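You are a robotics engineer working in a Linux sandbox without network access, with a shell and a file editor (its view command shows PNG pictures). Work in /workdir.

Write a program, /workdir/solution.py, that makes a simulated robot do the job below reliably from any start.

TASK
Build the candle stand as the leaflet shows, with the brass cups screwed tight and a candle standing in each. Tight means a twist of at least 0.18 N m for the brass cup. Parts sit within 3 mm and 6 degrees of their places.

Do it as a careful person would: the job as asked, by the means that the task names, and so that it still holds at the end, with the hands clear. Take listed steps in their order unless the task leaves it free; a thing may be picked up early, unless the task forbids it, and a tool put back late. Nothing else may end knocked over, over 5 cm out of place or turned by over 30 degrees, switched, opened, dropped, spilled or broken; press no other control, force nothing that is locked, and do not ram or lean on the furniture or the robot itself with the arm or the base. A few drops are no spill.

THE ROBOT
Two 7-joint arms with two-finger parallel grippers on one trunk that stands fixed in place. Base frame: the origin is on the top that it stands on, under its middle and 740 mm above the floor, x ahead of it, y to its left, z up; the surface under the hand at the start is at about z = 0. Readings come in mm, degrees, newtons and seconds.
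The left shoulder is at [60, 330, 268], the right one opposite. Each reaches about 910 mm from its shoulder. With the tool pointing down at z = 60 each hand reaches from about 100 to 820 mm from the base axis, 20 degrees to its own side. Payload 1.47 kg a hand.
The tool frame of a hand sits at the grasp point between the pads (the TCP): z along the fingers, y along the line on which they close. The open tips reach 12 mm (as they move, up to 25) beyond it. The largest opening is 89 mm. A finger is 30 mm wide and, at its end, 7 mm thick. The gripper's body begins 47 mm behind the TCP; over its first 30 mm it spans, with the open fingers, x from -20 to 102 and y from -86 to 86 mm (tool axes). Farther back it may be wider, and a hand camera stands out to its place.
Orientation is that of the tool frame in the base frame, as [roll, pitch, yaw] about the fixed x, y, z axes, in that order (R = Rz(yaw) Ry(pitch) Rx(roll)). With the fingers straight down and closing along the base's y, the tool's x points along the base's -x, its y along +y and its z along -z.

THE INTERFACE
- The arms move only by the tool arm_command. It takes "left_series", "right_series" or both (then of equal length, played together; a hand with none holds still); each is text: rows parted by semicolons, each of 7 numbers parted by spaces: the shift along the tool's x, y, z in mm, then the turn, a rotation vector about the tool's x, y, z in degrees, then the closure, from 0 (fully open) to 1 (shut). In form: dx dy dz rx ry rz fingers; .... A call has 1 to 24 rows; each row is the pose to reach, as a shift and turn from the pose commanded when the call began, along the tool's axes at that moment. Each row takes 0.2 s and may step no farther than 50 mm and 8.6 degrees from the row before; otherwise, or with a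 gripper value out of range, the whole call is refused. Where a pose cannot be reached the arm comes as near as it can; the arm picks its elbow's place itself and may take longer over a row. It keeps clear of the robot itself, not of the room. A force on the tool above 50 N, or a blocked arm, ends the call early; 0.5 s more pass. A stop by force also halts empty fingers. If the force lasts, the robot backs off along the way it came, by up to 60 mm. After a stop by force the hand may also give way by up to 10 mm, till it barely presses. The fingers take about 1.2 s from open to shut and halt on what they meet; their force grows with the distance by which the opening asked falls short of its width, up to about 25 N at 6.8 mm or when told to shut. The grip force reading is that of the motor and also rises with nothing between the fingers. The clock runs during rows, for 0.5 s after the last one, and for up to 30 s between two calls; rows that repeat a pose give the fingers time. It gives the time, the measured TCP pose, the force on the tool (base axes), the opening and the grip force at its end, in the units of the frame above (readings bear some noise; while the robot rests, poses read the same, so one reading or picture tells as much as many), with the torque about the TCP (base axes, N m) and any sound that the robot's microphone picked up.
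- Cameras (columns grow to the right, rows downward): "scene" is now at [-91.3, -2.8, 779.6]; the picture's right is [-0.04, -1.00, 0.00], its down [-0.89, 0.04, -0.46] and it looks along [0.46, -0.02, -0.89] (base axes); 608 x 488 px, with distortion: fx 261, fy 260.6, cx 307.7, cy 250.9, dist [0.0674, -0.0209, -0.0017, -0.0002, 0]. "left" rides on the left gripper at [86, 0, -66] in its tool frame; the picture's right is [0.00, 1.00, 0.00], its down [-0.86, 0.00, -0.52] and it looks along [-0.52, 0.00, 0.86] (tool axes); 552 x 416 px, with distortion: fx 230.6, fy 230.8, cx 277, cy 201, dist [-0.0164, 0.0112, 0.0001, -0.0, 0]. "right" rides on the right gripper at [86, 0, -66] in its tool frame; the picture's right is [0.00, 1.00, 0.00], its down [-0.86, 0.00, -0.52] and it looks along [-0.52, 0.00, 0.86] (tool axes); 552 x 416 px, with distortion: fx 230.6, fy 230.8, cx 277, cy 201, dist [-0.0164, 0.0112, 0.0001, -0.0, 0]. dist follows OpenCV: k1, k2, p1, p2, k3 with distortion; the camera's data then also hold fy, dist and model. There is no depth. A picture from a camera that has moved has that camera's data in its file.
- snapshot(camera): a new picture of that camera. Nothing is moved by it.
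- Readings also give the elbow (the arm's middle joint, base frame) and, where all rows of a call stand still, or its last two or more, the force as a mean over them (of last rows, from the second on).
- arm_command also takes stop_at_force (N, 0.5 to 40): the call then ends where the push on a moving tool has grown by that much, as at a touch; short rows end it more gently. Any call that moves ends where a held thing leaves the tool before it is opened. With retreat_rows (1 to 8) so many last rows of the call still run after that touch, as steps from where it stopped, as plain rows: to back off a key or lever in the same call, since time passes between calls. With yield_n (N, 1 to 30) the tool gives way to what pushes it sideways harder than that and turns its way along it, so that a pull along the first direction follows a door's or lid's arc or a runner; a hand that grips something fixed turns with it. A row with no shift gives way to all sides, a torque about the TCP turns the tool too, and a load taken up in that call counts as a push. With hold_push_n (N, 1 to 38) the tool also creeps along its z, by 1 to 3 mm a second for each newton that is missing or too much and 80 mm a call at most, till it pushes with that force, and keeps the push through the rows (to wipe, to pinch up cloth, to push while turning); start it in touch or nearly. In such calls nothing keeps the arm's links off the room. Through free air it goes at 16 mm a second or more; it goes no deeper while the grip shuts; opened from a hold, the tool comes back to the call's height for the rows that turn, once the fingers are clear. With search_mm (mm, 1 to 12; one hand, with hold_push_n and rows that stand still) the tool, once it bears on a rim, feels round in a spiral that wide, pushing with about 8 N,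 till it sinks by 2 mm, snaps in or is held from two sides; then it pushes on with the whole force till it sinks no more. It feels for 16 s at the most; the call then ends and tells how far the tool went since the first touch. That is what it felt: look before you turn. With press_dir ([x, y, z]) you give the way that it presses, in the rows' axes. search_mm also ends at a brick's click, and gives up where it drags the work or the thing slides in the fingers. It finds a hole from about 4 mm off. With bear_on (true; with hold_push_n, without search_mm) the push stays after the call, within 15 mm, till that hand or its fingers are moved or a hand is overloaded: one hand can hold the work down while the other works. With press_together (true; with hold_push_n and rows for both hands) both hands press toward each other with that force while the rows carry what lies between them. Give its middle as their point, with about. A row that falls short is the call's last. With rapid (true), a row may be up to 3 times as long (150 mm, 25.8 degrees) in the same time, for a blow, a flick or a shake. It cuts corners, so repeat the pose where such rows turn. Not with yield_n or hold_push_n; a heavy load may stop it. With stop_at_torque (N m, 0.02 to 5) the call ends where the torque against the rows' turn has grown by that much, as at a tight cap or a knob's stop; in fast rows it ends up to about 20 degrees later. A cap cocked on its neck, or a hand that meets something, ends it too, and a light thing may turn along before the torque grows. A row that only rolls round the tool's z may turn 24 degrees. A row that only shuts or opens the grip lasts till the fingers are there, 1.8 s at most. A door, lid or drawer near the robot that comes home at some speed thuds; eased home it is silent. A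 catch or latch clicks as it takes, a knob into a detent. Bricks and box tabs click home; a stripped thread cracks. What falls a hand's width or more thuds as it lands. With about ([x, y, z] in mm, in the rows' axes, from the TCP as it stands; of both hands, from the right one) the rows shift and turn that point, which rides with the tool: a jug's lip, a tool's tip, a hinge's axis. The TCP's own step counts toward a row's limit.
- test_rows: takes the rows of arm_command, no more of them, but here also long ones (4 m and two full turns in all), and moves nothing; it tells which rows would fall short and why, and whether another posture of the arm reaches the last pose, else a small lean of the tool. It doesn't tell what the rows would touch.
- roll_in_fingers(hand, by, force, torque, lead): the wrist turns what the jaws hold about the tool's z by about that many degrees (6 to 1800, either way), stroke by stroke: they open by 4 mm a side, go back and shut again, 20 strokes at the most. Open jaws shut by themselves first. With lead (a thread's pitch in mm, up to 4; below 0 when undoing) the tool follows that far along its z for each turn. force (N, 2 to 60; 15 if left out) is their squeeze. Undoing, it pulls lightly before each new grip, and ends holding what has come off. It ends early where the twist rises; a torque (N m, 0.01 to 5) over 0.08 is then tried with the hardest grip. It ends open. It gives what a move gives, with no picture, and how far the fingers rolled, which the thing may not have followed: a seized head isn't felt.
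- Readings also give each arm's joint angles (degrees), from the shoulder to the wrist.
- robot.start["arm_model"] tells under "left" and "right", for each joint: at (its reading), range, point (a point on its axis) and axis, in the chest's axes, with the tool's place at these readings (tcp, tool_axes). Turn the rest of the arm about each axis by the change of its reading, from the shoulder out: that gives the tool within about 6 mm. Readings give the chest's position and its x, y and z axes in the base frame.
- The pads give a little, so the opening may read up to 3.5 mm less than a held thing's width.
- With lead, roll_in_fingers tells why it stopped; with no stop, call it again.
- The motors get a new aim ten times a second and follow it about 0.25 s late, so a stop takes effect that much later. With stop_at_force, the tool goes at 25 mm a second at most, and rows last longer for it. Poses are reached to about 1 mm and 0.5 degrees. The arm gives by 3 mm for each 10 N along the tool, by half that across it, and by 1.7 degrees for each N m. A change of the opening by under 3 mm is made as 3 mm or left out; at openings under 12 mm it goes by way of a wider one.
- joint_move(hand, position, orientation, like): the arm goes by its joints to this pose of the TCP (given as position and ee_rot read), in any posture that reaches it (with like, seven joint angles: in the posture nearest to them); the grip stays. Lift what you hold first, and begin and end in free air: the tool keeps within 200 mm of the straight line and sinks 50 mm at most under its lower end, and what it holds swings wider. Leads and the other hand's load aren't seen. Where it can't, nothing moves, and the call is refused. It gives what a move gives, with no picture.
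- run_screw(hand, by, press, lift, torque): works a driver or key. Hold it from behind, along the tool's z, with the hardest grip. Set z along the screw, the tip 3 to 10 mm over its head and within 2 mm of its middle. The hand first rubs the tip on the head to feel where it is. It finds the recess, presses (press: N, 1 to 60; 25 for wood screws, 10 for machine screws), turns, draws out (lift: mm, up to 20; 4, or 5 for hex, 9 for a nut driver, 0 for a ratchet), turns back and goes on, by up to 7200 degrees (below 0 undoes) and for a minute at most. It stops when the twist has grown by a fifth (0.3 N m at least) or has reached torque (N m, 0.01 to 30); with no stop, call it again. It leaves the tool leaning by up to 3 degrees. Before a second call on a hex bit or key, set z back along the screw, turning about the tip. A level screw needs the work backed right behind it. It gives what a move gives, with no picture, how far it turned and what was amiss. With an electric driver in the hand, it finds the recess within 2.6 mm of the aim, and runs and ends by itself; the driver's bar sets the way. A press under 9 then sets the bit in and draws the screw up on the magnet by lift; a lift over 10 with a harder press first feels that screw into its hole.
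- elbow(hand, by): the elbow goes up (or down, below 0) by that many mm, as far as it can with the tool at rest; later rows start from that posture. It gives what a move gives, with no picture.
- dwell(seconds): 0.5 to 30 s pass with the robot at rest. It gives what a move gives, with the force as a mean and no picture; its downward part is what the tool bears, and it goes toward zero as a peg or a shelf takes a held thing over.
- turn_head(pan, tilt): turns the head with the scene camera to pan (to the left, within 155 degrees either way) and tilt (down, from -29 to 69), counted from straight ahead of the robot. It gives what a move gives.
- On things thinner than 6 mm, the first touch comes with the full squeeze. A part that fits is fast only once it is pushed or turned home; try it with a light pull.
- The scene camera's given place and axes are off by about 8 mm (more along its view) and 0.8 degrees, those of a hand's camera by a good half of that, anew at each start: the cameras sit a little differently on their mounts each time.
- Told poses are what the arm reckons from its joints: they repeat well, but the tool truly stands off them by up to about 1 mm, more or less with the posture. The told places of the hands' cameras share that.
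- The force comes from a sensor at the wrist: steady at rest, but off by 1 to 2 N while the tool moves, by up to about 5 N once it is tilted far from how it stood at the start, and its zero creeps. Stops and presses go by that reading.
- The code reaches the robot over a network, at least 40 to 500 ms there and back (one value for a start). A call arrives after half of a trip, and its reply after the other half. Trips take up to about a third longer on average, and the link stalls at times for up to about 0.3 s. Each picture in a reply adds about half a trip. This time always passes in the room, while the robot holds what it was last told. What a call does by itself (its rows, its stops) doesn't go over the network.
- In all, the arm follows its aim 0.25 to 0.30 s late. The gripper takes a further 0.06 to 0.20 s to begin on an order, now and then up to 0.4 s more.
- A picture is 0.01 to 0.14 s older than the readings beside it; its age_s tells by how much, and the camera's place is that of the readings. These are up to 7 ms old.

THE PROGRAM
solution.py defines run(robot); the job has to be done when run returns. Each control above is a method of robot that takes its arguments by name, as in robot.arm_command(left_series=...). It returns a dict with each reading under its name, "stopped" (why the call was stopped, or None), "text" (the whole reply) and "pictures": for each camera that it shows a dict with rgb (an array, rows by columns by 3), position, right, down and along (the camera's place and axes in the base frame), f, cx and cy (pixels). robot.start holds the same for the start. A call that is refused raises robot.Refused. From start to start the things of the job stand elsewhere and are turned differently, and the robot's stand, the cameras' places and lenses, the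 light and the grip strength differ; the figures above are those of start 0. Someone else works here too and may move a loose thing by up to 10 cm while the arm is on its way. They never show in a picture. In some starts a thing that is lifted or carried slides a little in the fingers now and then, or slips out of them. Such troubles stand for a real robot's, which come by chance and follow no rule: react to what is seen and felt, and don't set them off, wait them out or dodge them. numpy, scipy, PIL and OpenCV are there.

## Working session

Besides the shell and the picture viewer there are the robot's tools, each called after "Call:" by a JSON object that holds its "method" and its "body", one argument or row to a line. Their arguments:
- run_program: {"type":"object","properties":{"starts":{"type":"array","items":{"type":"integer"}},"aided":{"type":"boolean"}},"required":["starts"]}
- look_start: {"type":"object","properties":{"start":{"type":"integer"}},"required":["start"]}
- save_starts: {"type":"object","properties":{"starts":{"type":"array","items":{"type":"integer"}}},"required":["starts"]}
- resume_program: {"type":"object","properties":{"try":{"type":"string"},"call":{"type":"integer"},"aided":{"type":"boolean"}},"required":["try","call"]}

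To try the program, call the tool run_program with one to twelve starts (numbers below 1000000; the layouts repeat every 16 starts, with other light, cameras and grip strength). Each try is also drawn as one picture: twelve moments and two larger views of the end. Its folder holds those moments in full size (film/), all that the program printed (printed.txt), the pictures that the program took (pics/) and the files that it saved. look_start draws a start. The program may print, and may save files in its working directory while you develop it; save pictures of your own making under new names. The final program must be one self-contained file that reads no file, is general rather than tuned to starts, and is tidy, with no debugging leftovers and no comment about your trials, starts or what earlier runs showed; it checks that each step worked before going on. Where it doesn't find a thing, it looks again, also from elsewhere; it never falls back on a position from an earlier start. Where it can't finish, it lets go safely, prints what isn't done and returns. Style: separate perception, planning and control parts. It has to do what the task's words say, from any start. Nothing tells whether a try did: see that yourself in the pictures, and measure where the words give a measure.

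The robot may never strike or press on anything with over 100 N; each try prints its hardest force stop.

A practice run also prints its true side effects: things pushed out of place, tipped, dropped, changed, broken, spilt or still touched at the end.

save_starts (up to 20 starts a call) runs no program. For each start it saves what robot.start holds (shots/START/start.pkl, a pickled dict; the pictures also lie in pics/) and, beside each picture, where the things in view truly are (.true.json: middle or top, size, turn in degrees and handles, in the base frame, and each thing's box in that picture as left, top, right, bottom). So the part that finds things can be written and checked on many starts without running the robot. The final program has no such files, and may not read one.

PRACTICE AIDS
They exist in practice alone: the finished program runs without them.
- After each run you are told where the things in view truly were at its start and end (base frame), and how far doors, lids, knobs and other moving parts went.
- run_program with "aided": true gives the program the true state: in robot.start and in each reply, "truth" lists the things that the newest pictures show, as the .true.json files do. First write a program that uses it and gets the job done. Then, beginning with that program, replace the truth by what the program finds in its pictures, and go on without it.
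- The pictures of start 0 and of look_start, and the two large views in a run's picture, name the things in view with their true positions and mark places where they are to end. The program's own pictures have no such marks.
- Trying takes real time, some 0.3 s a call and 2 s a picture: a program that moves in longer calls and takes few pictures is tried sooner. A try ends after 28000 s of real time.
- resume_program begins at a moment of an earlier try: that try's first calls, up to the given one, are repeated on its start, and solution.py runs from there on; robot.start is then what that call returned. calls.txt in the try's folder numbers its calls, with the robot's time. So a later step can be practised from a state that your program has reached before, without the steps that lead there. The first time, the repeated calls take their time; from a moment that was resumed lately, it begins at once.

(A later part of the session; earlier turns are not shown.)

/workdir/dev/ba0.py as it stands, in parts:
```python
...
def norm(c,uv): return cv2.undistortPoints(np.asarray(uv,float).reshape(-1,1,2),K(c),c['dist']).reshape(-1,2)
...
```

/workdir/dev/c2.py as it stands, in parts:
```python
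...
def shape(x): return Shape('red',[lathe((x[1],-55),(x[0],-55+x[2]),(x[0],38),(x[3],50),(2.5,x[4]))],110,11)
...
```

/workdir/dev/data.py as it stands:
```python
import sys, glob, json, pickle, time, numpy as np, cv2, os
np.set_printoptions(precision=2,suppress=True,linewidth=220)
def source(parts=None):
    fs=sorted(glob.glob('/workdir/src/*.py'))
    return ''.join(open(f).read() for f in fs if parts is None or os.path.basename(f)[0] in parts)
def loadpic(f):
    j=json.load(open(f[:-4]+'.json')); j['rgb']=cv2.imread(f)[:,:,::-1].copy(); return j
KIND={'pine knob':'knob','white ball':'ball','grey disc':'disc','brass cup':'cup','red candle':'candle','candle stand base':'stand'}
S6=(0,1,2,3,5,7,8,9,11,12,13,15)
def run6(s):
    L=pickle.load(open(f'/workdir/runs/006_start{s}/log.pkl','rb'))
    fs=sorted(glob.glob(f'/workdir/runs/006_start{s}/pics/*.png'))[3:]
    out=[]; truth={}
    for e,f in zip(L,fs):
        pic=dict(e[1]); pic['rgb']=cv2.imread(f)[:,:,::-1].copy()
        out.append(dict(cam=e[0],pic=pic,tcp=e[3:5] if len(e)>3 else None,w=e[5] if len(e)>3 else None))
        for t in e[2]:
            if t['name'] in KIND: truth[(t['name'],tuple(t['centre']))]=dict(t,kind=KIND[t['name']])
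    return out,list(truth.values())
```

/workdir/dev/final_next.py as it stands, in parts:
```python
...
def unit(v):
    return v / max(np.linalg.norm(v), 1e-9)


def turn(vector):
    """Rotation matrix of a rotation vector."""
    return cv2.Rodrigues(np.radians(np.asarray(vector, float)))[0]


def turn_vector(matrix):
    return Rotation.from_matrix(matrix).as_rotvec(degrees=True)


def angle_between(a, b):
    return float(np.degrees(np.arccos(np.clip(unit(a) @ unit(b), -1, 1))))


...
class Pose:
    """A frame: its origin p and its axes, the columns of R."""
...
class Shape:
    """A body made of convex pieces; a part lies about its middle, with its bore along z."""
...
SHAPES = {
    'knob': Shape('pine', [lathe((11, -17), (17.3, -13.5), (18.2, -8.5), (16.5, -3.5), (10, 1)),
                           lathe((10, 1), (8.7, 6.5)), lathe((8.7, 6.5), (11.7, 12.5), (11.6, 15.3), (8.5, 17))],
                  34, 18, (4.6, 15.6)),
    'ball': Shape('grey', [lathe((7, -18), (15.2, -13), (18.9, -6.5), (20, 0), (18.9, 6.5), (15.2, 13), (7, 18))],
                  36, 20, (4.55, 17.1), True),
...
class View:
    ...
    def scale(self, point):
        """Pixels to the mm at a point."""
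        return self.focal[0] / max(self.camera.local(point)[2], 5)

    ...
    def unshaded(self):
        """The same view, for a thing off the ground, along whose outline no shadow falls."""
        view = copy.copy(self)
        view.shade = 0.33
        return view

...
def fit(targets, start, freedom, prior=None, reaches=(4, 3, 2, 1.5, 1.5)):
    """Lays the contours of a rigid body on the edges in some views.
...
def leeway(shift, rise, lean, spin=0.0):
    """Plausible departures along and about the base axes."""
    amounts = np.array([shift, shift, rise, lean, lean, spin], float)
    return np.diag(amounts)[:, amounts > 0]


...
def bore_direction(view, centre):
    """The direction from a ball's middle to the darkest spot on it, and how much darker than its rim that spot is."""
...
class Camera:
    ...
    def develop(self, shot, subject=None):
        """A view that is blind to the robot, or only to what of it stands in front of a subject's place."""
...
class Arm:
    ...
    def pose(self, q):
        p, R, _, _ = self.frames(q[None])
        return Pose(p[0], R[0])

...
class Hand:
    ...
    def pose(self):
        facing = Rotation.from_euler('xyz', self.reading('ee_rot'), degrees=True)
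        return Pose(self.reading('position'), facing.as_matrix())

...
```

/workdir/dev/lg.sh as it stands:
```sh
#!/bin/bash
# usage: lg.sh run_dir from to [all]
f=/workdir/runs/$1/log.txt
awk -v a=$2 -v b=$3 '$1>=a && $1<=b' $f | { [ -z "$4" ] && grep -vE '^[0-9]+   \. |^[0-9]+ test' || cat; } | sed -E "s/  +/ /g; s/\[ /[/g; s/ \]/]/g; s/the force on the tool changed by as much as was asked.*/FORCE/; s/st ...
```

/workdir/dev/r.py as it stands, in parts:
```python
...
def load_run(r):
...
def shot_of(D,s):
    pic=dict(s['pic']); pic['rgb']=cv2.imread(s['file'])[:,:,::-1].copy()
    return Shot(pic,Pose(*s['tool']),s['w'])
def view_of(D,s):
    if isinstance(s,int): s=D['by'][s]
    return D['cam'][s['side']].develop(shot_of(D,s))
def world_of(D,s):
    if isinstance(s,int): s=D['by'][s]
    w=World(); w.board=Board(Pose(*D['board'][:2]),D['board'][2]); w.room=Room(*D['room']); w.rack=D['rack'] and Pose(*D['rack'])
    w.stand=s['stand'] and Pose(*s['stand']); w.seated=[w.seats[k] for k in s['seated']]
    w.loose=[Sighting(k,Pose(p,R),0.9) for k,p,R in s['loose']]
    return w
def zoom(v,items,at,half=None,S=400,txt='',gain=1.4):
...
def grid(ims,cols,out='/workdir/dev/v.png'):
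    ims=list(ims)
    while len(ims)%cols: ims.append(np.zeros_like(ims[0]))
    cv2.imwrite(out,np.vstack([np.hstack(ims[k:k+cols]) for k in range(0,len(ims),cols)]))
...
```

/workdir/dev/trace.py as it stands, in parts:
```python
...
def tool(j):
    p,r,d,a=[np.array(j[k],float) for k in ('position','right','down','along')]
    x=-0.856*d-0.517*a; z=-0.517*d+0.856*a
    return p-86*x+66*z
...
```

```bash
cd /workdir; dev/lg.sh 033_start107 285 720 | grep -v " track \| test "
```

```text
287 lower: rest 0.1 of 64.0 False
290 pic 50 r base[324, -166, 83] y79 T0 disc[324, -166, 81] y6 T0 knob[324, -166, 54] y-11 T0
290 rod-check disc on the middle rod q 0.62 h 0.0
290 best q 0.62 0.46636282835075354
290 SEATED disc on the middle rod 0.5
290 FETCH ball [175.9 -339.8 18.6] tilt 81 right cost 17.9 lean 41 pitch 60 [-8. 0. 16.7] 
298 SETBACK the right hand cannot get at the ball that way
298 FETCH ball [175.9 -339.8 18.6] tilt 81 left cost 34.4 lean 41 pitch 60 [-8. 0. 16.7] 
311 SETBACK the left hand cannot get at the ball that way
311 FETCH ball [175.9 -339.8 18.6] tilt 81 right cost 33.7 lean 38 pitch 102 [0. -0. 14.9] rough
323 pic 51 r base[324, -166, 83] y79 T0 ball[176, -340, 19] y138 T100
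323 refit ball [175.8 -340. 18.7] [-0.2 -0.2 0.1] tilt 81/81 e 0.82 q 0.84
324 pic 52 r base[324, -166, 83] y79 T0 ball[176, -340, 19] y138 T100
324 refit ball [175.5 -339.9 18.4] [-0.3 0.2 -0.4] tilt 81/0 e 0.74 q 0.68
335 pic 53 r base[324, -166, 83] y79 T0 disc[324, -166, 81] y6 T0 knob[324, -166, 54] y-11 T0 ball[325, -165, 219] y-173 T100
335 held ball [1.9 -0.2 13.8] [2.1 -0.2 -1.6] pitch 38.1/38.1 q 0.64 at [327. -163.6 219.3] w 38.7 38.7
337 pic 54 r base[324, -166, 83] y79 T0 disc[324, -166, 81] y6 T0 knob[324, -166, 54] y-11 T0 ball[323, -167, 199] y-173 T100
337 held ball [2.3 -0.2 13.3] [0.4 0.1 -0.5] pitch 38.1/38.1 q 0.59 at [325.3 -165.3 199.3] w 38.7 38.7
340 caught at -1.0
344 caught at -1.0
347 engage -0.8
349 pic 55 r base[324, -166, 83] y79 T0 disc[324, -166, 81] y6 T0 knob[324, -166, 54] y-11 T0 ball[324, -167, 198] y-173 T100
349 held ball [2. -0.4 12.6] [-0.3 -0.2 -0.7] pitch 38.1/38.1 q 0.59 at [326.4 -165.4 198.4] w 38.7 38.7
352 caught at -1.8
355 caught at -1.8
359 engage -1.7
361 pic 56 r base[324, -166, 83] y79 T0 disc[324, -166, 81] y6 T0 knob[324, -166, 54] y-11 T0 ball[324, -168, 199] y-173 T100
361 held ball [0.8 -0.3 15.6] [-2.3 0.1 1.6] pitch 38.1/38.1 q 0.40 at [323.3 -167.9 198.3] w 38.7 38.7
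365 caught at 0.1
368 caught at 0.2
372 engage 0.1
374 pic 57 r base[324, -166, 83] y79 T0 disc[325, -166, 81] y6 T0 knob[324, -166, 54] y-11 T0 ball[326, -166, 199] y-173 T100
374 held ball [2.3 -0.5 12.5] [1.2 -0.1 -3.] pitch 38.1/38.1 q 0.59 at [327.7 -163.8 199.2] w 38.7 38.7
377 caught at -1.5
380 caught at -1.6
384 engage -1.8
385 pic 58 r base[324, -166, 83] y79 T0 disc[325, -166, 81] y6 T0 knob[324, -166, 54] y-11 T0 ball[321, -169, 180] y-173 T100
385 held ball [0.8 -0.6 14.8] [-4.6 -0.1 2.5] pitch 38.1/99.5 q 0.62 at [320.3 -168.9 179.7] w 38.7 38.7
405 SETBACK the ball on the middle rod did not go on
405 FETCH ball [307.8 76. 28.7] tilt 80 right cost 7.7 lean 42 pitch 38 [-0. 0. 12.7] 
411 pic 59 r base[324, -166, 83] y79 T0 ball[304, 78, 28] y-169 T100
411 refit ball [305.1 78.6 28.7] [-2.7 2.6 0.] tilt 80/80 e 0.96 q 0.97
413 pic 60 r base[324, -166, 83] y79 T0 ball[304, 78, 28] y-169 T100
413 refit ball [305.2 78.9 28.7] [0.1 0.2 0.] tilt 80/80 e 0.87 q 0.86
426 pic 61 r base[324, -166, 83] y79 T0 disc[325, -166, 81] y6 T0 knob[324, -166, 54] y-11 T0 ball[324, -166, 222] y-162 T168
426 held ball [-1.2 -0.3 12.1] [-0.3 -0.3 -1.] pitch 37.8/37.8 q 0.64 at [324.9 -165.6 221.3] w 39.3 39.3
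428 pic 62 r base[324, -166, 83] y79 T0 disc[325, -166, 81] y6 T0 knob[324, -166, 54] y-11 T0 ball[323, -167, 199] y-162 T168
428 held ball [-1.2 -0.4 12.9] [0. -0. 0.8] pitch 37.8/37.8 q 0.60 at [324.2 -166.1 198.4] w 39.3 39.3
432 caught at -0.5
435 caught at -0.4
438 engage 4.9
438 pic 63 r base[324, -166, 83] y79 T0 disc[324, -166, 81] y6 T0 knob[324, -165, 54] y-11 T0 ball[326, -169, 170] y-162 T168
438 held ball [-1.4 -0.4 12.9] [-0.2 -0.1 -0.] pitch 37.8/37.8 q 0.61 at [326.3 -168.2 169.2] w 39.3 39.3
438 off [-2.8 -1.8]
440 lower: rest 52.1 of 62.4 True
443 lower: rest 50.3 of 62.4 True
446 lower: rest 49.0 of 62.4 True
449 lower: rest 48.3 of 62.4 True
453 pic 64 r base[322, -166, 83] y79 T0 disc[322, -166, 81] y7 T0 knob[322, -166, 54] y-11 T0 ball[324, -167, 200] y-161 T170
453 held ball [-2.3 -0.4 11.5] [-1. -0. -1.4] pitch 37.8/37.8 q 0.58 at [325. -165.8 199.3] w 39.3 39.3
457 caught at -0.5
460 caught at -0.2
464 engage 5.9
464 pic 65 r base[322, -166, 83] y79 T0 disc[322, -166, 81] y7 T0 knob[322, -166, 54] y-11 T0 ball[324, -168, 169] y-161 T170
464 held ball [-2.3 -0.4 11.4] [0. 0. -0.1] pitch 37.8/37.8 q 0.60 at [324.4 -167.3 168.1] w 39.3 39.3
464 off [-1.6 -1.8]
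465 lower: rest 48.2 of 60.6 True
468 lower: rest 47.7 of 60.6 True
471 lower: rest 47.3 of 60.6 True
474 lower: rest 46.6 of 60.6 True
479 pic 66 r base[322, -166, 83] y79 T0 disc[322, -166, 81] y7 T0 knob[322, -166, 54] y-11 T0 ball[322, -167, 200] y-160 T170
479 held ball [-4.6 -0.1 10.8] [-2.3 0.3 -0.6] pitch 37.8/37.8 q 0.58 at [321.9 -166.5 199.] w 39.3 39.3
483 caught at -0.3
486 caught at -0.2
489 engage 4.7
489 pic 67 r base[322, -166, 83] y79 T0 disc[322, -166, 81] y7 T0 knob[322, -166, 54] y-11 T0 ball[325, -167, 170] y-160 T167
489 held ball [-4.4 0.1 10.6] [2.2 0.2 -1.7] pitch 37.8/37.8 q 0.61 at [325.8 -166.8 169.3] w 39.3 39.3
489 off [-0.2 -3.3]
491 lower: rest 48.7 of 58.7 True
494 lower: rest 47.8 of 58.7 True
497 lower: rest 47.3 of 58.7 True
500 lower: rest 46.5 of 58.7 True
504 pic 68 r base[322, -166, 83] y79 T0 disc[322, -166, 81] y7 T0 knob[322, -166, 54] y-11 T0 ball[322, -167, 200] y-156 T167
504 held ball [-6.5 -0. 9.8] [-2.1 -0.1 -0.9] pitch 37.8/37.8 q 0.59 at [321.7 -166.8 199.4] w 38.7 39.3
508 caught at -1.3
511 caught at -1.2
515 engage -1.0
516 pic 69 r base[322, -166, 83] y79 T0 disc[322, -166, 81] y7 T0 knob[322, -166, 54] y-11 T0 ball[321, -167, 179] y-156 T167
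516 held ball [-7. 0.1 9.3] [-2.5 0.1 1.1] pitch 37.8/37.8 q 0.66 at [320.6 -167.6 178.7] w 38.7 39.3
537 SETBACK the ball on the middle rod did not go on
537 FETCH ball [467.7 -4.4 28.7] tilt 39 right cost 4.0 lean 39 pitch 0 [0. 0. 12.7] 
542 pic 70 r base[322, -166, 83] y79 T0 ball[462, -20, 28] y-169 T100
542 refit ball [462.2 -18.7 28.7] [-5.5 -14.3 0.] tilt 39/86 e 0.97 q 0.97
542 noticed ball [462.1 -18.9 27.8] tilt 84 q 0.97
542 SETBACK the ball is not where it was
542 FETCH ball [462.1 -18.9 27.8] tilt 84 right cost 9.1 lean 39 pitch 45 [0. 0. 15.2] 
546 pic 71 r base[322, -166, 83] y79 T0 ball[462, -20, 28] y-169 T100
546 refit ball [462.1 -18.9 27.8] [0. 0.1 0.] tilt 84/84 e 0.98 q 0.96
549 pic 72 r base[322, -166, 83] y79 T0 ball[462, -20, 28] y-169 T100
549 refit ball [462.4 -19. 27.8] [0.2 -0.1 0.] tilt 84/84 e 0.90 q 0.86
561 pic 73 r base[322, -166, 83] y79 T0 disc[322, -166, 81] y7 T0 knob[322, -166, 54] y-11 T0 ball[322, -165, 221] y-161 T167
561 held ball [-1.1 -0.2 15.5] [-0.4 -0.2 0.4] pitch 45.2/45.2 q 0.69 at [321.9 -165.5 220.] w 39.3 39.3
563 pic 74 r base[322, -166, 83] y79 T0 disc[322, -166, 81] y7 T0 knob[322, -166, 54] y-11 T0 ball[322, -165, 200] y-161 T167
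563 held ball [-1.4 -0.3 14.8] [-0.3 -0.1 -0.6] pitch 45.2/45.2 q 0.67 at [322.2 -165. 199.6] w 39.3 39.3
566 caught at -1.2
570 caught at -1.0
573 engage 1.3
575 pic 75 r base[322, -166, 83] y79 T0 disc[322, -166, 81] y7 T0 knob[321, -165, 54] y-11 T0 ball[322, -165, 200] y-161 T167
575 held ball [-1. -0.3 14.5] [0.4 0. -0.3] pitch 45.2/45.2 q 0.66 at [322.5 -164.6 199.5] w 39.3 39.3
579 caught at -1.3
582 caught at -1.1
586 engage 0.9
588 pic 76 r base[322, -166, 83] y79 T0 disc[322, -165, 81] y7 T0 knob[321, -165, 54] y-11 T0 ball[322, -165, 199] y-161 T167
588 held ball [-1.2 -0.3 14.9] [-0.2 -0. 0.4] pitch 45.2/45.2 q 0.67 at [321.8 -165.1 198.5] w 39.3 39.3
592 caught at -0.8
595 caught at -0.7
598 engage -0.1
600 pic 77 r base[322, -166, 83] y79 T0 disc[322, -165, 81] y7 T0 knob[321, -165, 54] y-11 T0 ball[324, -163, 199] y-161 T167
600 held ball [-1.3 -0. 15.1] [1.7 0.3 -1.5] pitch 45.2/45.2 q 0.65 at [323.8 -163.4 198.1] w 39.3 39.3
604 caught at -1.2
607 caught at -0.8
611 engage -0.5
612 pic 78 r base[322, -166, 83] y79 T0 disc[322, -165, 81] y7 T0 knob[321, -165, 54] y-11 T0 ball[323, -167, 179] y-161 T167
612 held ball [-1.4 -0.1 15.2] [-1.8 -0. 1.9] pitch 45.2/45.2 q 0.65 at [322.5 -167.5 178.4] w 39.3 39.3
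632 SETBACK the ball on the middle rod did not go on
632 FETCH ball [267.9 56.3 27.] tilt 0 left cost 0.9 lean 0 pitch 0 [0. 0. 9.7] 
640 pic 79 l base[322, -166, 83] y79 T0 ball[269, 52, 27] y-17 T180
640 refit ball [269.2 52. 27.] [1.3 -4.4 -0.] tilt 0/1 e 0.94 q 1.00
642 pic 80 l base[322, -166, 83] y79 T0 ball[269, 52, 27] y-17 T180
642 refit ball [269.4 51.3 26.9] [0.3 -0.7 -0.1] tilt 0/1 e 0.95 q 0.96
652 pic 81 l base[322, -166, 83] y79 T0 disc[322, -165, 81] y7 T0 knob[321, -165, 54] y-11 T0 ball[322, -164, 221] y-13 T180
652 held ball [-1.9 -0.5 10.6] [-1.8 -0.5 0.6] pitch 0.1/2.0 q 0.83 at [321.9 -164.1 218.9] w 38.7 38.7
654 pic 82 l base[322, -166, 83] y79 T0 disc[322, -165, 81] y7 T0 knob[321, -165, 54] y-11 T0 ball[323, -167, 200] y-13 T178
654 held ball [-1.9 -0.3 11.3] [0. 0.2 0.7] pitch 2.0/2.4 q 0.85 at [323. -166.1 198.] w 38.7 38.7
659 caught at 2.3
662 engage 17.9
662 pic 83 l base[322, -166, 83] y79 T0 disc[322, -165, 81] y7 T0 knob[321, -165, 54] y-11 T0 ball[323, -166, 158] y-13 T176
662 held ball [-1.8 0.1 11.4] [0.1 0.4 0.] pitch 2.4/0.8 q 0.82 at [322.4 -165.6 156.] w 38.7 38.7
662 off [0.8 0.5]
664 lower: rest 40.5 of 64.5 True
668 lower: rest 0.0 of 64.5 False
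671 pic 84 l base[322, -166, 83] y79 T0 disc[322, -165, 81] y7 T0 knob[321, -165, 54] y-11 T0 ball[322, -166, 109] y-15 T180
671 rod-check ball on the middle rod q 0.74 h -0.5
671 best q 0.74 -0.5436608437308196
671 SEATED ball on the middle rod -0.5
671 FETCH disc [132. -136.6 9.7] tilt 0 right cost 6.3 lean 7 pitch 7 [-0. 0. 16.7] 
679 pic 85 r base[322, -166, 83] y79 T0 disc[131, -137, 10] y9 T0
679 refit disc [130.8 -136.8 9.8] [-1.2 -0.1 0.] tilt 0/0 e 0.92 q 0.99
681 pic 86 r base[322, -166, 83] y79 T0 disc[131, -137, 10] y9 T0
681 refit disc [130.9 -136. 9.9] [0.1 0.8 0.1] tilt 0/0 e 0.92 q 0.94
692 pic 87 r base[322, -166, 83] y79 T0 disc[322, -167, 214] y-32 T0 disc[322, -165, 81] y7 T0 knob[321, -165, 54] y-11 T0 ball[322, -166, 109] y-15 T180
692 held disc [-0.3 -0.2 16.4] [-0. -0.2 -0.1] pitch 7.6/8.1 q 0.91 at [323. -166.2 213.7] w 46.8 46.8
693 pic 88 r base[322, -166, 83] y79 T0 disc[321, -166, 191] y-32 T0 disc[322, -165, 81] y7 T0 knob[321, -165, 54] y-11 T0 ball[322, -166, 109] y-15 T180
693 held disc [-0.2 -0.3 16.4] [0.1 -0. -0.1] pitch 8.1/8.5 q 0.84 at [322. -165.2 190.8] w 46.8 46.8
698 engage 5.9
698 pic 89 r base[322, -166, 83] y79 T0 disc[322, -166, 160] y-32 T1 disc[322, -165, 81] y7 T0 knob[321, -165, 54] y-11 T0 ball[322, -166, 109] y-15 T180
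698 held disc [0.2 -0.3 16.3] [0.3 -0.1 -0.1] pitch 8.5/8.5 q 0.83 at [322.5 -165.1 160.2] w 46.8 46.8
698 off [0.9 -0.]
701 lower: rest -0.1 of 28.0 False
704 pic 90 r base[322, -166, 83] y79 T0 disc[321, -166, 137] y-32 T0 disc[322, -165, 81] y7 T0 knob[321, -165, 54] y-11 T0 ball[322, -166, 109] y-15 T180
704 rod-check disc on the middle rod q 0.68 h 0.4
704 best q 0.68 0.4047293171166757
704 SEATED disc on the middle rod 0.4
704 FETCH cup [406.7 107.8 27.] tilt 0 right cost 1.9 lean 0 pitch 0 [0. 0. 22.6] 
712 pic 91 r base[322, -166, 83] y79 T0 cup[406, 108, 27] y11 T0
712 refit cup [406. 108. 27.] [-0.7 0.1 -0.] tilt 0/0 e 0.89 q 0.91
714 pic 92 r base[322, -166, 83] y79 T0 cup[406, 108, 27] y11 T0
714 refit cup [406. 107.9 27.1] [-0. -0.1 0.1] tilt 0/0 e 0.93 q 0.97
```

```bash
cd /workdir/dev; cat > z10.py <<'EOF'
from r import *
import r; r.VERB=False
D=load_run('033_start107'); ims=[]
for n in (51,52,53,58,59,60,61,64,71,72,73,81):
    s=D['by'][n]; w=world_of(D,s); tool=Pose(*s['tool']); v=view_of(D,n)
    if s['load']: pose=tool@Pose(*s['load'][1:])
    else: pose=min((p for p in w.loose if p.kind=='ball'),key=lambda p:np.linalg.norm(p.pose.p-tool.p)).pose
    way,depth=bore_direction(v,pose.p)
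    ims.append(zoom(v,[(SHAPES['ball'],pose)],pose.p,S=330,txt='%d bore %.2f off %.0f view %.0f'%(n,depth,min(angle_between(way,pose.axis),angle_between(-way,pose.axis)),min(angle_between(pose.axis,v.camera.p-pose.p),angle_between(-pose.axis,v.camera.p-pose.p))),gain=1.1))
    print(n,pose.axis,way,[t for t in s['truth'] if t[0]=='white ball' and np.linalg.norm(np.array(t[1])-pose.p)<30])
grid(ims,4)
EOF
python3 z10.py
```

```text
51 [-0.73 -0.67  0.15] [0.15 0.31 0.94] [('white ball', [176.0, -340.0, 19.0], 138.0, 100)]
52 [-0.73 -0.67  0.15] [ 0.62  0.76 -0.2 ] [('white ball', [176.0, -340.0, 19.0], 138.0, 100)]
53 [0. 0. 1.] [0.85 0.53 0.08] [('white ball', [325.0, -165.0, 219.0], -173.0, 100)]
58 [-0.  0.  1.] [0.85 0.52 0.09] [('white ball', [321.0, -169.0, 180.0], -173.0, 100)]
59 [-0.5  -0.85  0.18] [-0.45  0.85  0.28] [('white ball', [304.0, 78.0, 28.0], -169.0, 100)]
60 [-0.5  -0.85  0.18] [-0.38  0.67  0.64] [('white ball', [304.0, 78.0, 28.0], -169.0, 100)]
61 [-0. -0.  1.] [0.85 0.53 0.07] [('white ball', [324.0, -166.0, 222.0], -162.0, 168)]
64 [-0.  0.  1.] [0.85 0.53 0.06] [('white ball', [324.0, -167.0, 200.0], -161.0, 170)]
71 [-0.5  -0.86  0.11] [-0.21  0.59  0.78] [('white ball', [462.0, -20.0, 28.0], -169.0, 100)]
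72 [-0.5  -0.86  0.11] [-0.22  0.66  0.72] [('white ball', [462.0, -20.0, 28.0], -169.0, 100)]
73 [0. 0. 1.] [ 0.84  0.54 -0.06] [('white ball', [322.0, -165.0, 221.0], -161.0, 167)]
81 [0. 0. 1.] [-0.    0.07  1.  ] [('white ball', [322.0, -164.0, 221.0], -13.0, 180)]
```

View /workdir/dev/v.png

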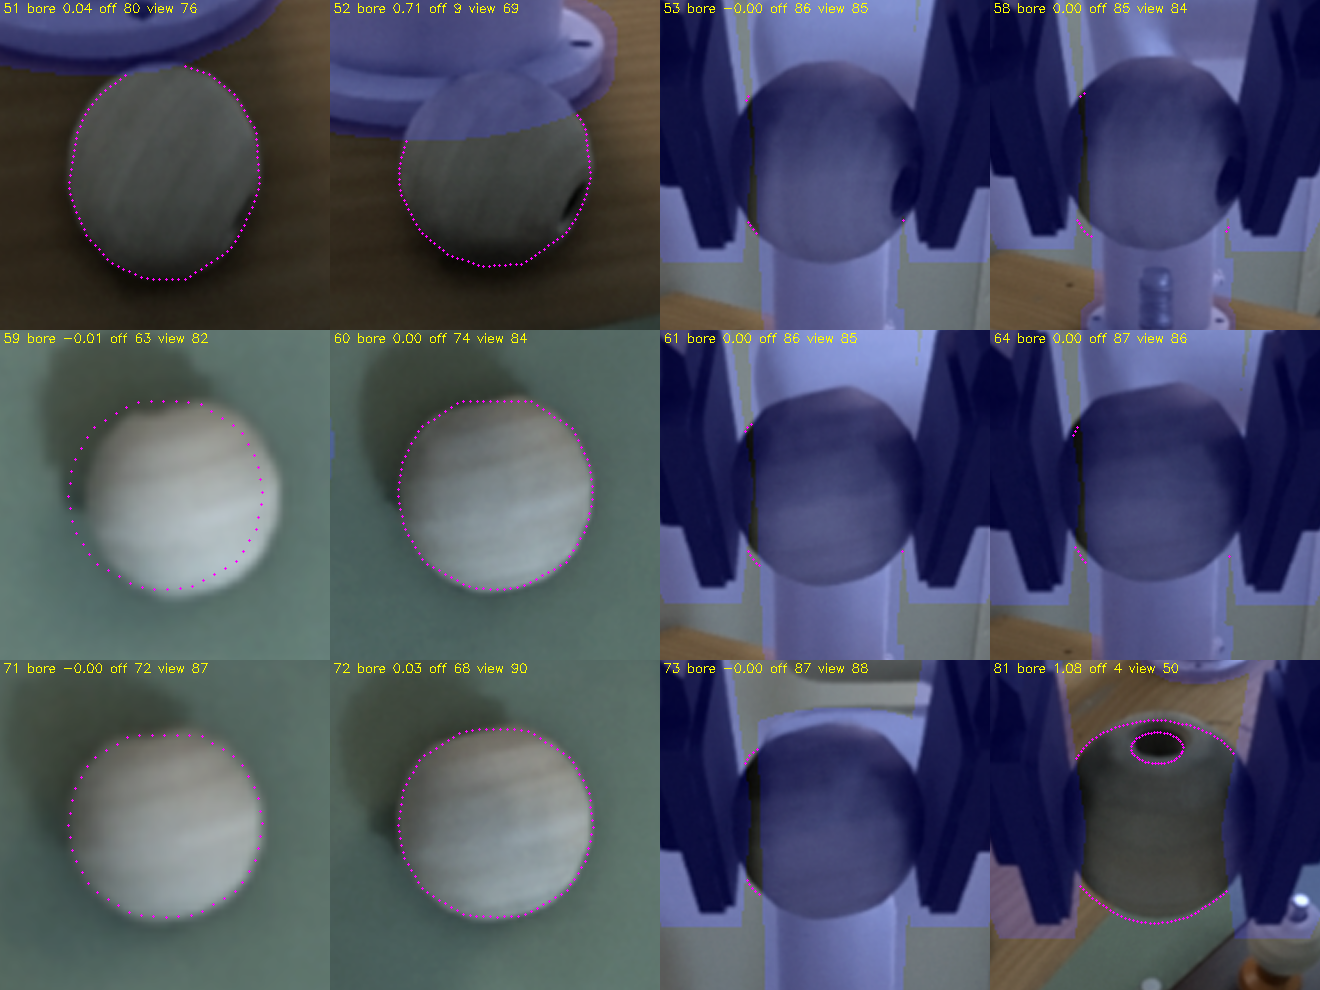

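```bash
cd /workdir; sed -n 1,220p src/b_vision.py
```

```text
# ======================================================================================
# Perception
# ======================================================================================

def sample(image, pixels):
    """Bilinear samples of an image at an (n, m, 2) array of pixels."""
    return cv2.remap(image, pixels.astype(np.float32), None, cv2.INTER_LINEAR, borderMode=cv2.BORDER_REPLICATE)


class View:
    """A picture without distortion, and the camera that took it."""

    def __init__(self, picture, mount):
        self.focal = np.array([picture['f'], picture.get('fy', picture['f'])], float)
        self.centre = np.array([picture['cx'], picture['cy']], float)
        lens = np.array([[self.focal[0], 0, self.centre[0]], [0, self.focal[1], self.centre[1]], [0, 0, 1]])
        self.rgb = cv2.undistort(np.ascontiguousarray(picture['rgb'], np.uint8), lens,
                                 np.array(picture.get('dist', np.zeros(5)), float))
        self.size = np.array(self.rgb.shape[1::-1])
        axes = np.stack([picture['right'], picture['down'], picture['along']], 1)
        self.told = Pose(picture['position'], nearest_rotation(axes))
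        self.remount(mount)
        self.smooth = cv2.GaussianBlur(self.rgb.astype(np.float32), (0, 0), 0.7) + 8
        self.level = cv2.GaussianBlur(self.smooth, (0, 0), 3.0)
        r, g, b = cv2.split(np.log(self.smooth))
        self.colour = cv2.merge([(r + g + b) / 3, r - g, (r + g) / 2 - b])  # lightness, redness, yellowness
        self.blind = np.zeros(self.rgb.shape[:2], np.uint8)
        self.paint = {}
        self.shade = 0.12   # a step in shade counts for less than one in colour, since shadows make such steps too

    def remount(self, mount):
        self.camera = self.told @ Pose().nudged(mount)

    def project(self, points, camera=None):
        local = (camera or self.camera).local(points)
        return local[..., :2] / np.maximum(local[..., 2:], 5) * self.focal + self.centre

    def ray(self, pixel):
        return unit(self.camera.R @ np.r_[(pixel - self.centre) / self.focal, 1])

    def at_height(self, pixel, z):
        ray = self.ray(pixel)
        return self.camera.p + ray * (z - self.camera.p[2]) / min(ray[2], -1e-3)

    def scale(self, point):
        """Pixels to the mm at a point."""
        return self.focal[0] / max(self.camera.local(point)[2], 5)

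    def without(self, clouds):
        """The same view, blind also where these convex point clouds cover it."""
        mask = np.zeros_like(self.blind)
        for cloud in clouds:
            if self.camera.local(cloud)[:, 2].mean() > 5:
                hull = cv2.convexHull(np.clip(self.project(cloud), -4000, 4000).round().astype(np.int32))
                cv2.fillConvexPoly(mask, hull, 1)
        rest = copy.copy(self)
        rest.blind = self.blind | cv2.dilate(mask, np.ones((3, 3), np.uint8))
        return rest

    def unshaded(self):
        """The same view, for a thing off the ground, along whose outline no shadow falls."""
        view = copy.copy(self)
        view.shade = 0.33
        return view

    def shows(self, pixels):
        """Which of these pixels lie in the picture and are not covered."""
        inside = ((pixels > 2) & (pixels < self.size - 3)).all(-1)
        u, v = np.moveaxis(np.clip(pixels, 0, self.size - 1).round().astype(int), -1, 0)
        return inside & (self.blind[v, u] == 0)


def hull_samples(view, cloud, spacing):
    """Evenly spaced points on the outline of a convex cloud, their outward picture normals, and the outline."""
    pixels = view.project(cloud).astype(np.float32)
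    corner = cv2.convexHull(pixels, returnPoints=False)[:, 0]
    following = np.roll(corner, -1)
    sides = pixels[following] - pixels[corner]
    lengths = np.linalg.norm(sides, axis=1) + 1e-9
    ends = np.cumsum(lengths)
    along = np.linspace(0, ends[-1], int(np.clip(ends[-1] / spacing, 12, 160)), endpoint=False)
    k = np.searchsorted(ends, along, side='right')
    rest = ((ends[k] - along) / lengths[k])[:, None]
    normals = np.c_[sides[k, 1], -sides[k, 0]] / lengths[k, None]
    return rest * cloud[corner[k]] + (1 - rest) * cloud[following[k]], normals, pixels[corner]


def contour(view, shape, pose):
    """The visible edges of a shape: points, picture normals, and which of them are dark on the inside."""
    outlines = [hull_samples(view, pose.apply(piece), 2.0) for piece in shape.pieces]
    found = []
    for own, (points, normals, _) in enumerate(outlines):
        keep = np.ones(len(points), bool)
        for other, (_, _, hull) in enumerate(outlines):
            if other != own:
                keep &= [cv2.pointPolygonTest(hull, tuple(p), True) < -0.7 for p in view.project(points)]
        found.append((points[keep], normals[keep], np.full(keep.sum(), shape.paint == 'dark')))
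    if shape.bore:
        for end in (1, -1) if shape.two_way else (1,):
            ring = pose.apply(lathe((shape.bore[0], end * shape.bore[1])))
            if angle_between(end * pose.axis, view.camera.p - ring.mean(0)) < 66:
                points, normals, _ = hull_samples(view, ring, 1.5)
                found.append((points, normals, np.ones(len(points), bool)))
    points, normals, dark = (np.concatenate(column) for column in zip(*found))
    seen = view.shows(view.project(points))
    return points[seen], normals[seen], dark[seen]


EDGE_STEP = 0.5
GLARE = 0.3     # pixels by which light bleeds into a dark thing
EDGE_MIX = np.array([[1, 1, 1], [1, -1, 0], [0.25, 0.25, -0.5]], np.float32).T


def edge_profiles(view, paint, points, normals, dark, reach):
    """Edge strength along each normal, from -reach to reach pixels; higher where the paint ends outward."""
    steps = np.arange(-reach, reach + 0.01, EDGE_STEP)
    line = view.project(points)[:, None] + normals[:, None] * steps[:, None]
    out = normals[:, None]
    change = (sample(view.smooth, line + out) - sample(view.smooth, line - out)) / sample(view.level, line) @ EDGE_MIX
    strength = np.linalg.norm(change * (view.shade, 1, 1), axis=2)
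    liking = np.ones_like(strength)
    if paint in view.paint:
        ending = sample(view.paint[paint], line - 2 * out) - sample(view.paint[paint], line + 2 * out)
        liking = np.clip(0.4 + ending, 0.15, 1.0)
    strength[dark], liking[dark] = np.maximum(change[dark, :, 0], 0) * 0.18, 1.0
    return steps, strength, liking


def best_shift(view, shape, pose, reach):
    """The shift in the picture, up to reach pixels, that lays most of a contour on edges, and that share."""
    points, normals, dark = contour(view, shape, pose)
    if len(points) < 8:
        return np.zeros(2), 0.0
    steps, strength, liking = edge_profiles(view, shape.paint, points, normals, dark, 1.5 * reach + 1)
    grid = np.arange(-reach, reach + 0.01, max(0.7, reach / 12))
    shifts = np.stack(np.meshgrid(grid, grid), -1).reshape(-1, 2)
    index = np.clip(np.round((shifts @ normals.T - steps[0]) / EDGE_STEP).astype(int), 0, len(steps) - 1)
    votes = (np.tanh(strength / 0.12) * liking)[np.arange(len(points)), index].mean(1)
    return shifts[votes.argmax()], float(votes.max())


def edge_offsets(view, paint, points, normals, dark, reach):
    """For each contour point: how far out its edge lies (pixels), and a weight from 0 to 1."""
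    steps, strength, liking = edge_profiles(view, paint, points, normals, dark, reach + 1)
    inner = strength[:, 1:-1]
    peak = (inner >= strength[:, :-2]) & (inner >= strength[:, 2:])
    merit = np.sqrt(strength) * liking * np.exp(-0.5 * (steps / reach) ** 2)
    k = (merit[:, 1:-1] * peak).argmax(1) + 1
    each = np.arange(len(k))
    before, top, after = strength[each, k - 1], strength[each, k], strength[each, k + 1]
    fraction = np.clip((after - before) / (2 * np.maximum(2 * top - before - after, 1e-6)), -0.5, 0.5)
    weight = np.clip((top * liking[each, k] - 0.02) / 0.06, 0, 1) * peak.any(1)
    return steps[k] + fraction * EDGE_STEP + GLARE * dark, weight


def fit(targets, start, freedom, prior=None, reaches=(4, 3, 2, 1.5, 1.5)):
    """Lays the contours of a rigid body on the edges in some views.

    Each target is a view and a shape in the body's frame. The columns of freedom (6 x n) are the shifts
    and turns by which the body may plausibly differ from the prior pose.
    Returns the pose and the share of the contours that lies on edges.
    """
    pose, prior, support = start, prior or start, 0.0
    for reach in reaches:
        rows, misses, weights = [], [], []
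        for view, shape in targets:
            points, normals, dark = contour(view, shape, pose)
            if len(points) < 6:
                continue
            miss, weight = edge_offsets(view, shape.paint, points, normals, dark, reach)
            local = view.camera.local(points)
            gain = normals * view.focal / local[:, 2:]
            push = np.c_[gain, -(gain * local[:, :2]).sum(1) / local[:, 2]] @ view.camera.R.T
            rows.append(np.c_[push, np.radians(np.cross(points - pose.p, push))] @ freedom)
            misses.append(miss)
            weights.append(weight)
        if not rows:
            return pose, 0.0
        rows, misses, weights = np.vstack(rows), np.concatenate(misses), np.concatenate(weights)
        away = np.linalg.lstsq(freedom, np.r_[pose.p - prior.p, turn_vector(pose.R @ prior.R.T)], rcond=None)[0]
        step = np.zeros(len(away))
        for _ in range(4):
            w = weights / (1 + ((misses - rows @ step) / (0.35 * reach)) ** 2)
            step = np.linalg.solve(rows.T * w @ rows + np.eye(len(step)), rows.T * w @ misses - away)
        pose = pose.nudged(freedom @ step)
        support = float(np.mean(weights / (1 + ((misses - rows @ step) / 1.1) ** 4)))
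    return pose, support


def leeway(shift, rise, lean, spin=0.0):
    """Plausible departures along and about the base axes."""
    amounts = np.array([shift, shift, rise, lean, lean, spin], float)
    return np.diag(amounts)[:, amounts > 0]


def finger_tip(opening):
    """How far the finger tips reach beyond the TCP."""
    return 25 - 55 * (1 - np.sqrt(1 - (opening / 110 - 0.148) ** 2))


def hand_clouds(opening, slack):
    """The parts of a hand that its own camera sees, in tool axes, each grown by slack."""
    tip, inner = finger_tip(opening), opening / 2 - slack
    wide, narrow = (-15 - slack, 15 + slack), (-12 - slack, 12 + slack)
    clouds = [block((-25, 24 + slack), (-56, 56), (-60, -45 + slack))]
    for side in (-1, 1):
        clouds.append(block(wide, side * np.array([inner, opening / 2 + 12 + slack]), (tip - 37, tip + slack)))
        clouds.append(np.vstack([block(narrow, side * np.array([inner + 2, opening / 2 + 17]), (tip - 45, tip - 33)),
                                 block(narrow, side * np.array([14, 58 + opening / 3]), (-60, tip - 66))]))
    return clouds


ARM_FEET = {'left': np.array([60.0, 330.0, 0.0]), 'right': np.array([60.0, -330.0, 0.0])}
ROBOT_CLOUDS = [lathe((53, 0), (53, 45)), block((-135, 72), (-28, 28), (45, 106)),
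                np.vstack([block((-45, 22), (-20, 20), (100,)), block((-100, -35), (-20, 20), (330,))])]
for foot in ARM_FEET.values():
    ROBOT_CLOUDS += [lathe((66, 0), (66, 14)) + foot, lathe((52, 0), (56, 300)) + foot,
                     block((-95, 0), (-25, 25), (5, 45)) + foot]
```

```bash
cd /workdir/dev; cat > z11.py <<'EOF'
from r import *
import r; r.VERB=False
D=load_run('033_start107'); shape=SHAPES['ball']; outline=Shape('grey',shape.pieces)
rolls=np.arange(-36,37,4); print('   ',*['%4d'%a for a in rolls])
for n in (51,52,59,60,61,62,64,71,72,73,74,77):
    s=D['by'][n]; w=world_of(D,s); tool=Pose(*s['tool'])
    if s['load']: pose=tool@Pose(*s['load'][1:])
    else: pose=min((p for p in w.loose if p.kind=='ball'),key=lambda p:np.linalg.norm(p.pose.p-tool.p)).pose
    v=D['cam'][s['side']].develop(shot_of(D,s),pose.p)
    if s['load']: v=v.unshaded()
    pose=fit([(v,outline)],pose,leeway(5,0.15,0))[0]; sight=unit(pose.p-v.camera.p)
    out=[fit([(v,outline)],Pose(pose.p,turn(sight*a)@pose.R),leeway(2,2,0),reaches=(2,1.5,1.5))[1] for a in rolls]
    fr=np.c_[leeway(2,2,0),np.r_[0,0,0,sight*10]]
    f,q=fit([(v,outline)],pose,fr)
    print(n,*['%4.0f'%(100*o) for o in out],'| fit roll %.0f q %.2f scale %.1f'%(turn_vector(f.R@pose.R.T)@sight,q,v.scale(pose.p)))
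EOF
python3 z11.py
```

```text
     -36  -32  -28  -24  -20  -16  -12   -8   -4    0    4    8   12   16   20   24   28   32   36
51   82   82   85   87   88   88   87   89   90   92   91   90   90   91   90   89   88   86   85 | fit roll 1 q 0.91 scale 1.5
52   61   63   65   67   65   65   64   62   62   63   62   62   62   62   64   66   67   68   66 | fit roll 3 q 0.63 scale 1.8
59   94   96   96   97   98   98   98   97   97   97   96   96   96   95   94   94   92   92   92 | fit roll -3 q 0.97 scale 0.8
60   85   86   86   86   89   92   94   92   90   87   86   85   84   82   81   79   78   76   75 | fit roll -10 q 0.93 scale 1.4
61   73   71   69   70   73   76   76   74   67   63   64   61   65   68   66   64   61   59   59 | fit roll -8 q 0.72 scale 2.1
62   69   66   65   67   70   73   74   72   65   60   61   61   60   55   54   49   57   51   46 | fit roll -12 q 0.74 scale 2.1
64   41   42   40   40   41   43   42   41   40   39   39   41   42   42   44   64   61   58   58 | fit roll -10 q 0.67 scale 2.0
71   93   93   95   95   96   98   99   99   98   97   95   94   94   93   92   91   90   90   88 | fit roll -5 q 0.98 scale 0.8
72   86   89   89   89   92   92   93   92   91   90   89   88   85   83   81   80   79   78   77 | fit roll -7 q 0.92 scale 1.4
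73   70   70   71   74   78   80   80   76   72   71   72   73   76   71   68   65   63   62   56 | fit roll 2 q 0.71 scale 2.1
74   71   72   73   74   77   77   76   72   68   67   69   71   72   70   68   64   60   59   58 | fit roll 3 q 0.68 scale 2.1
77   72   73   75   76   78   76   75   71   68   67   69   72   71   70   67   63   57   56   53 | fit roll 3 q 0.69 scale 2.1
```

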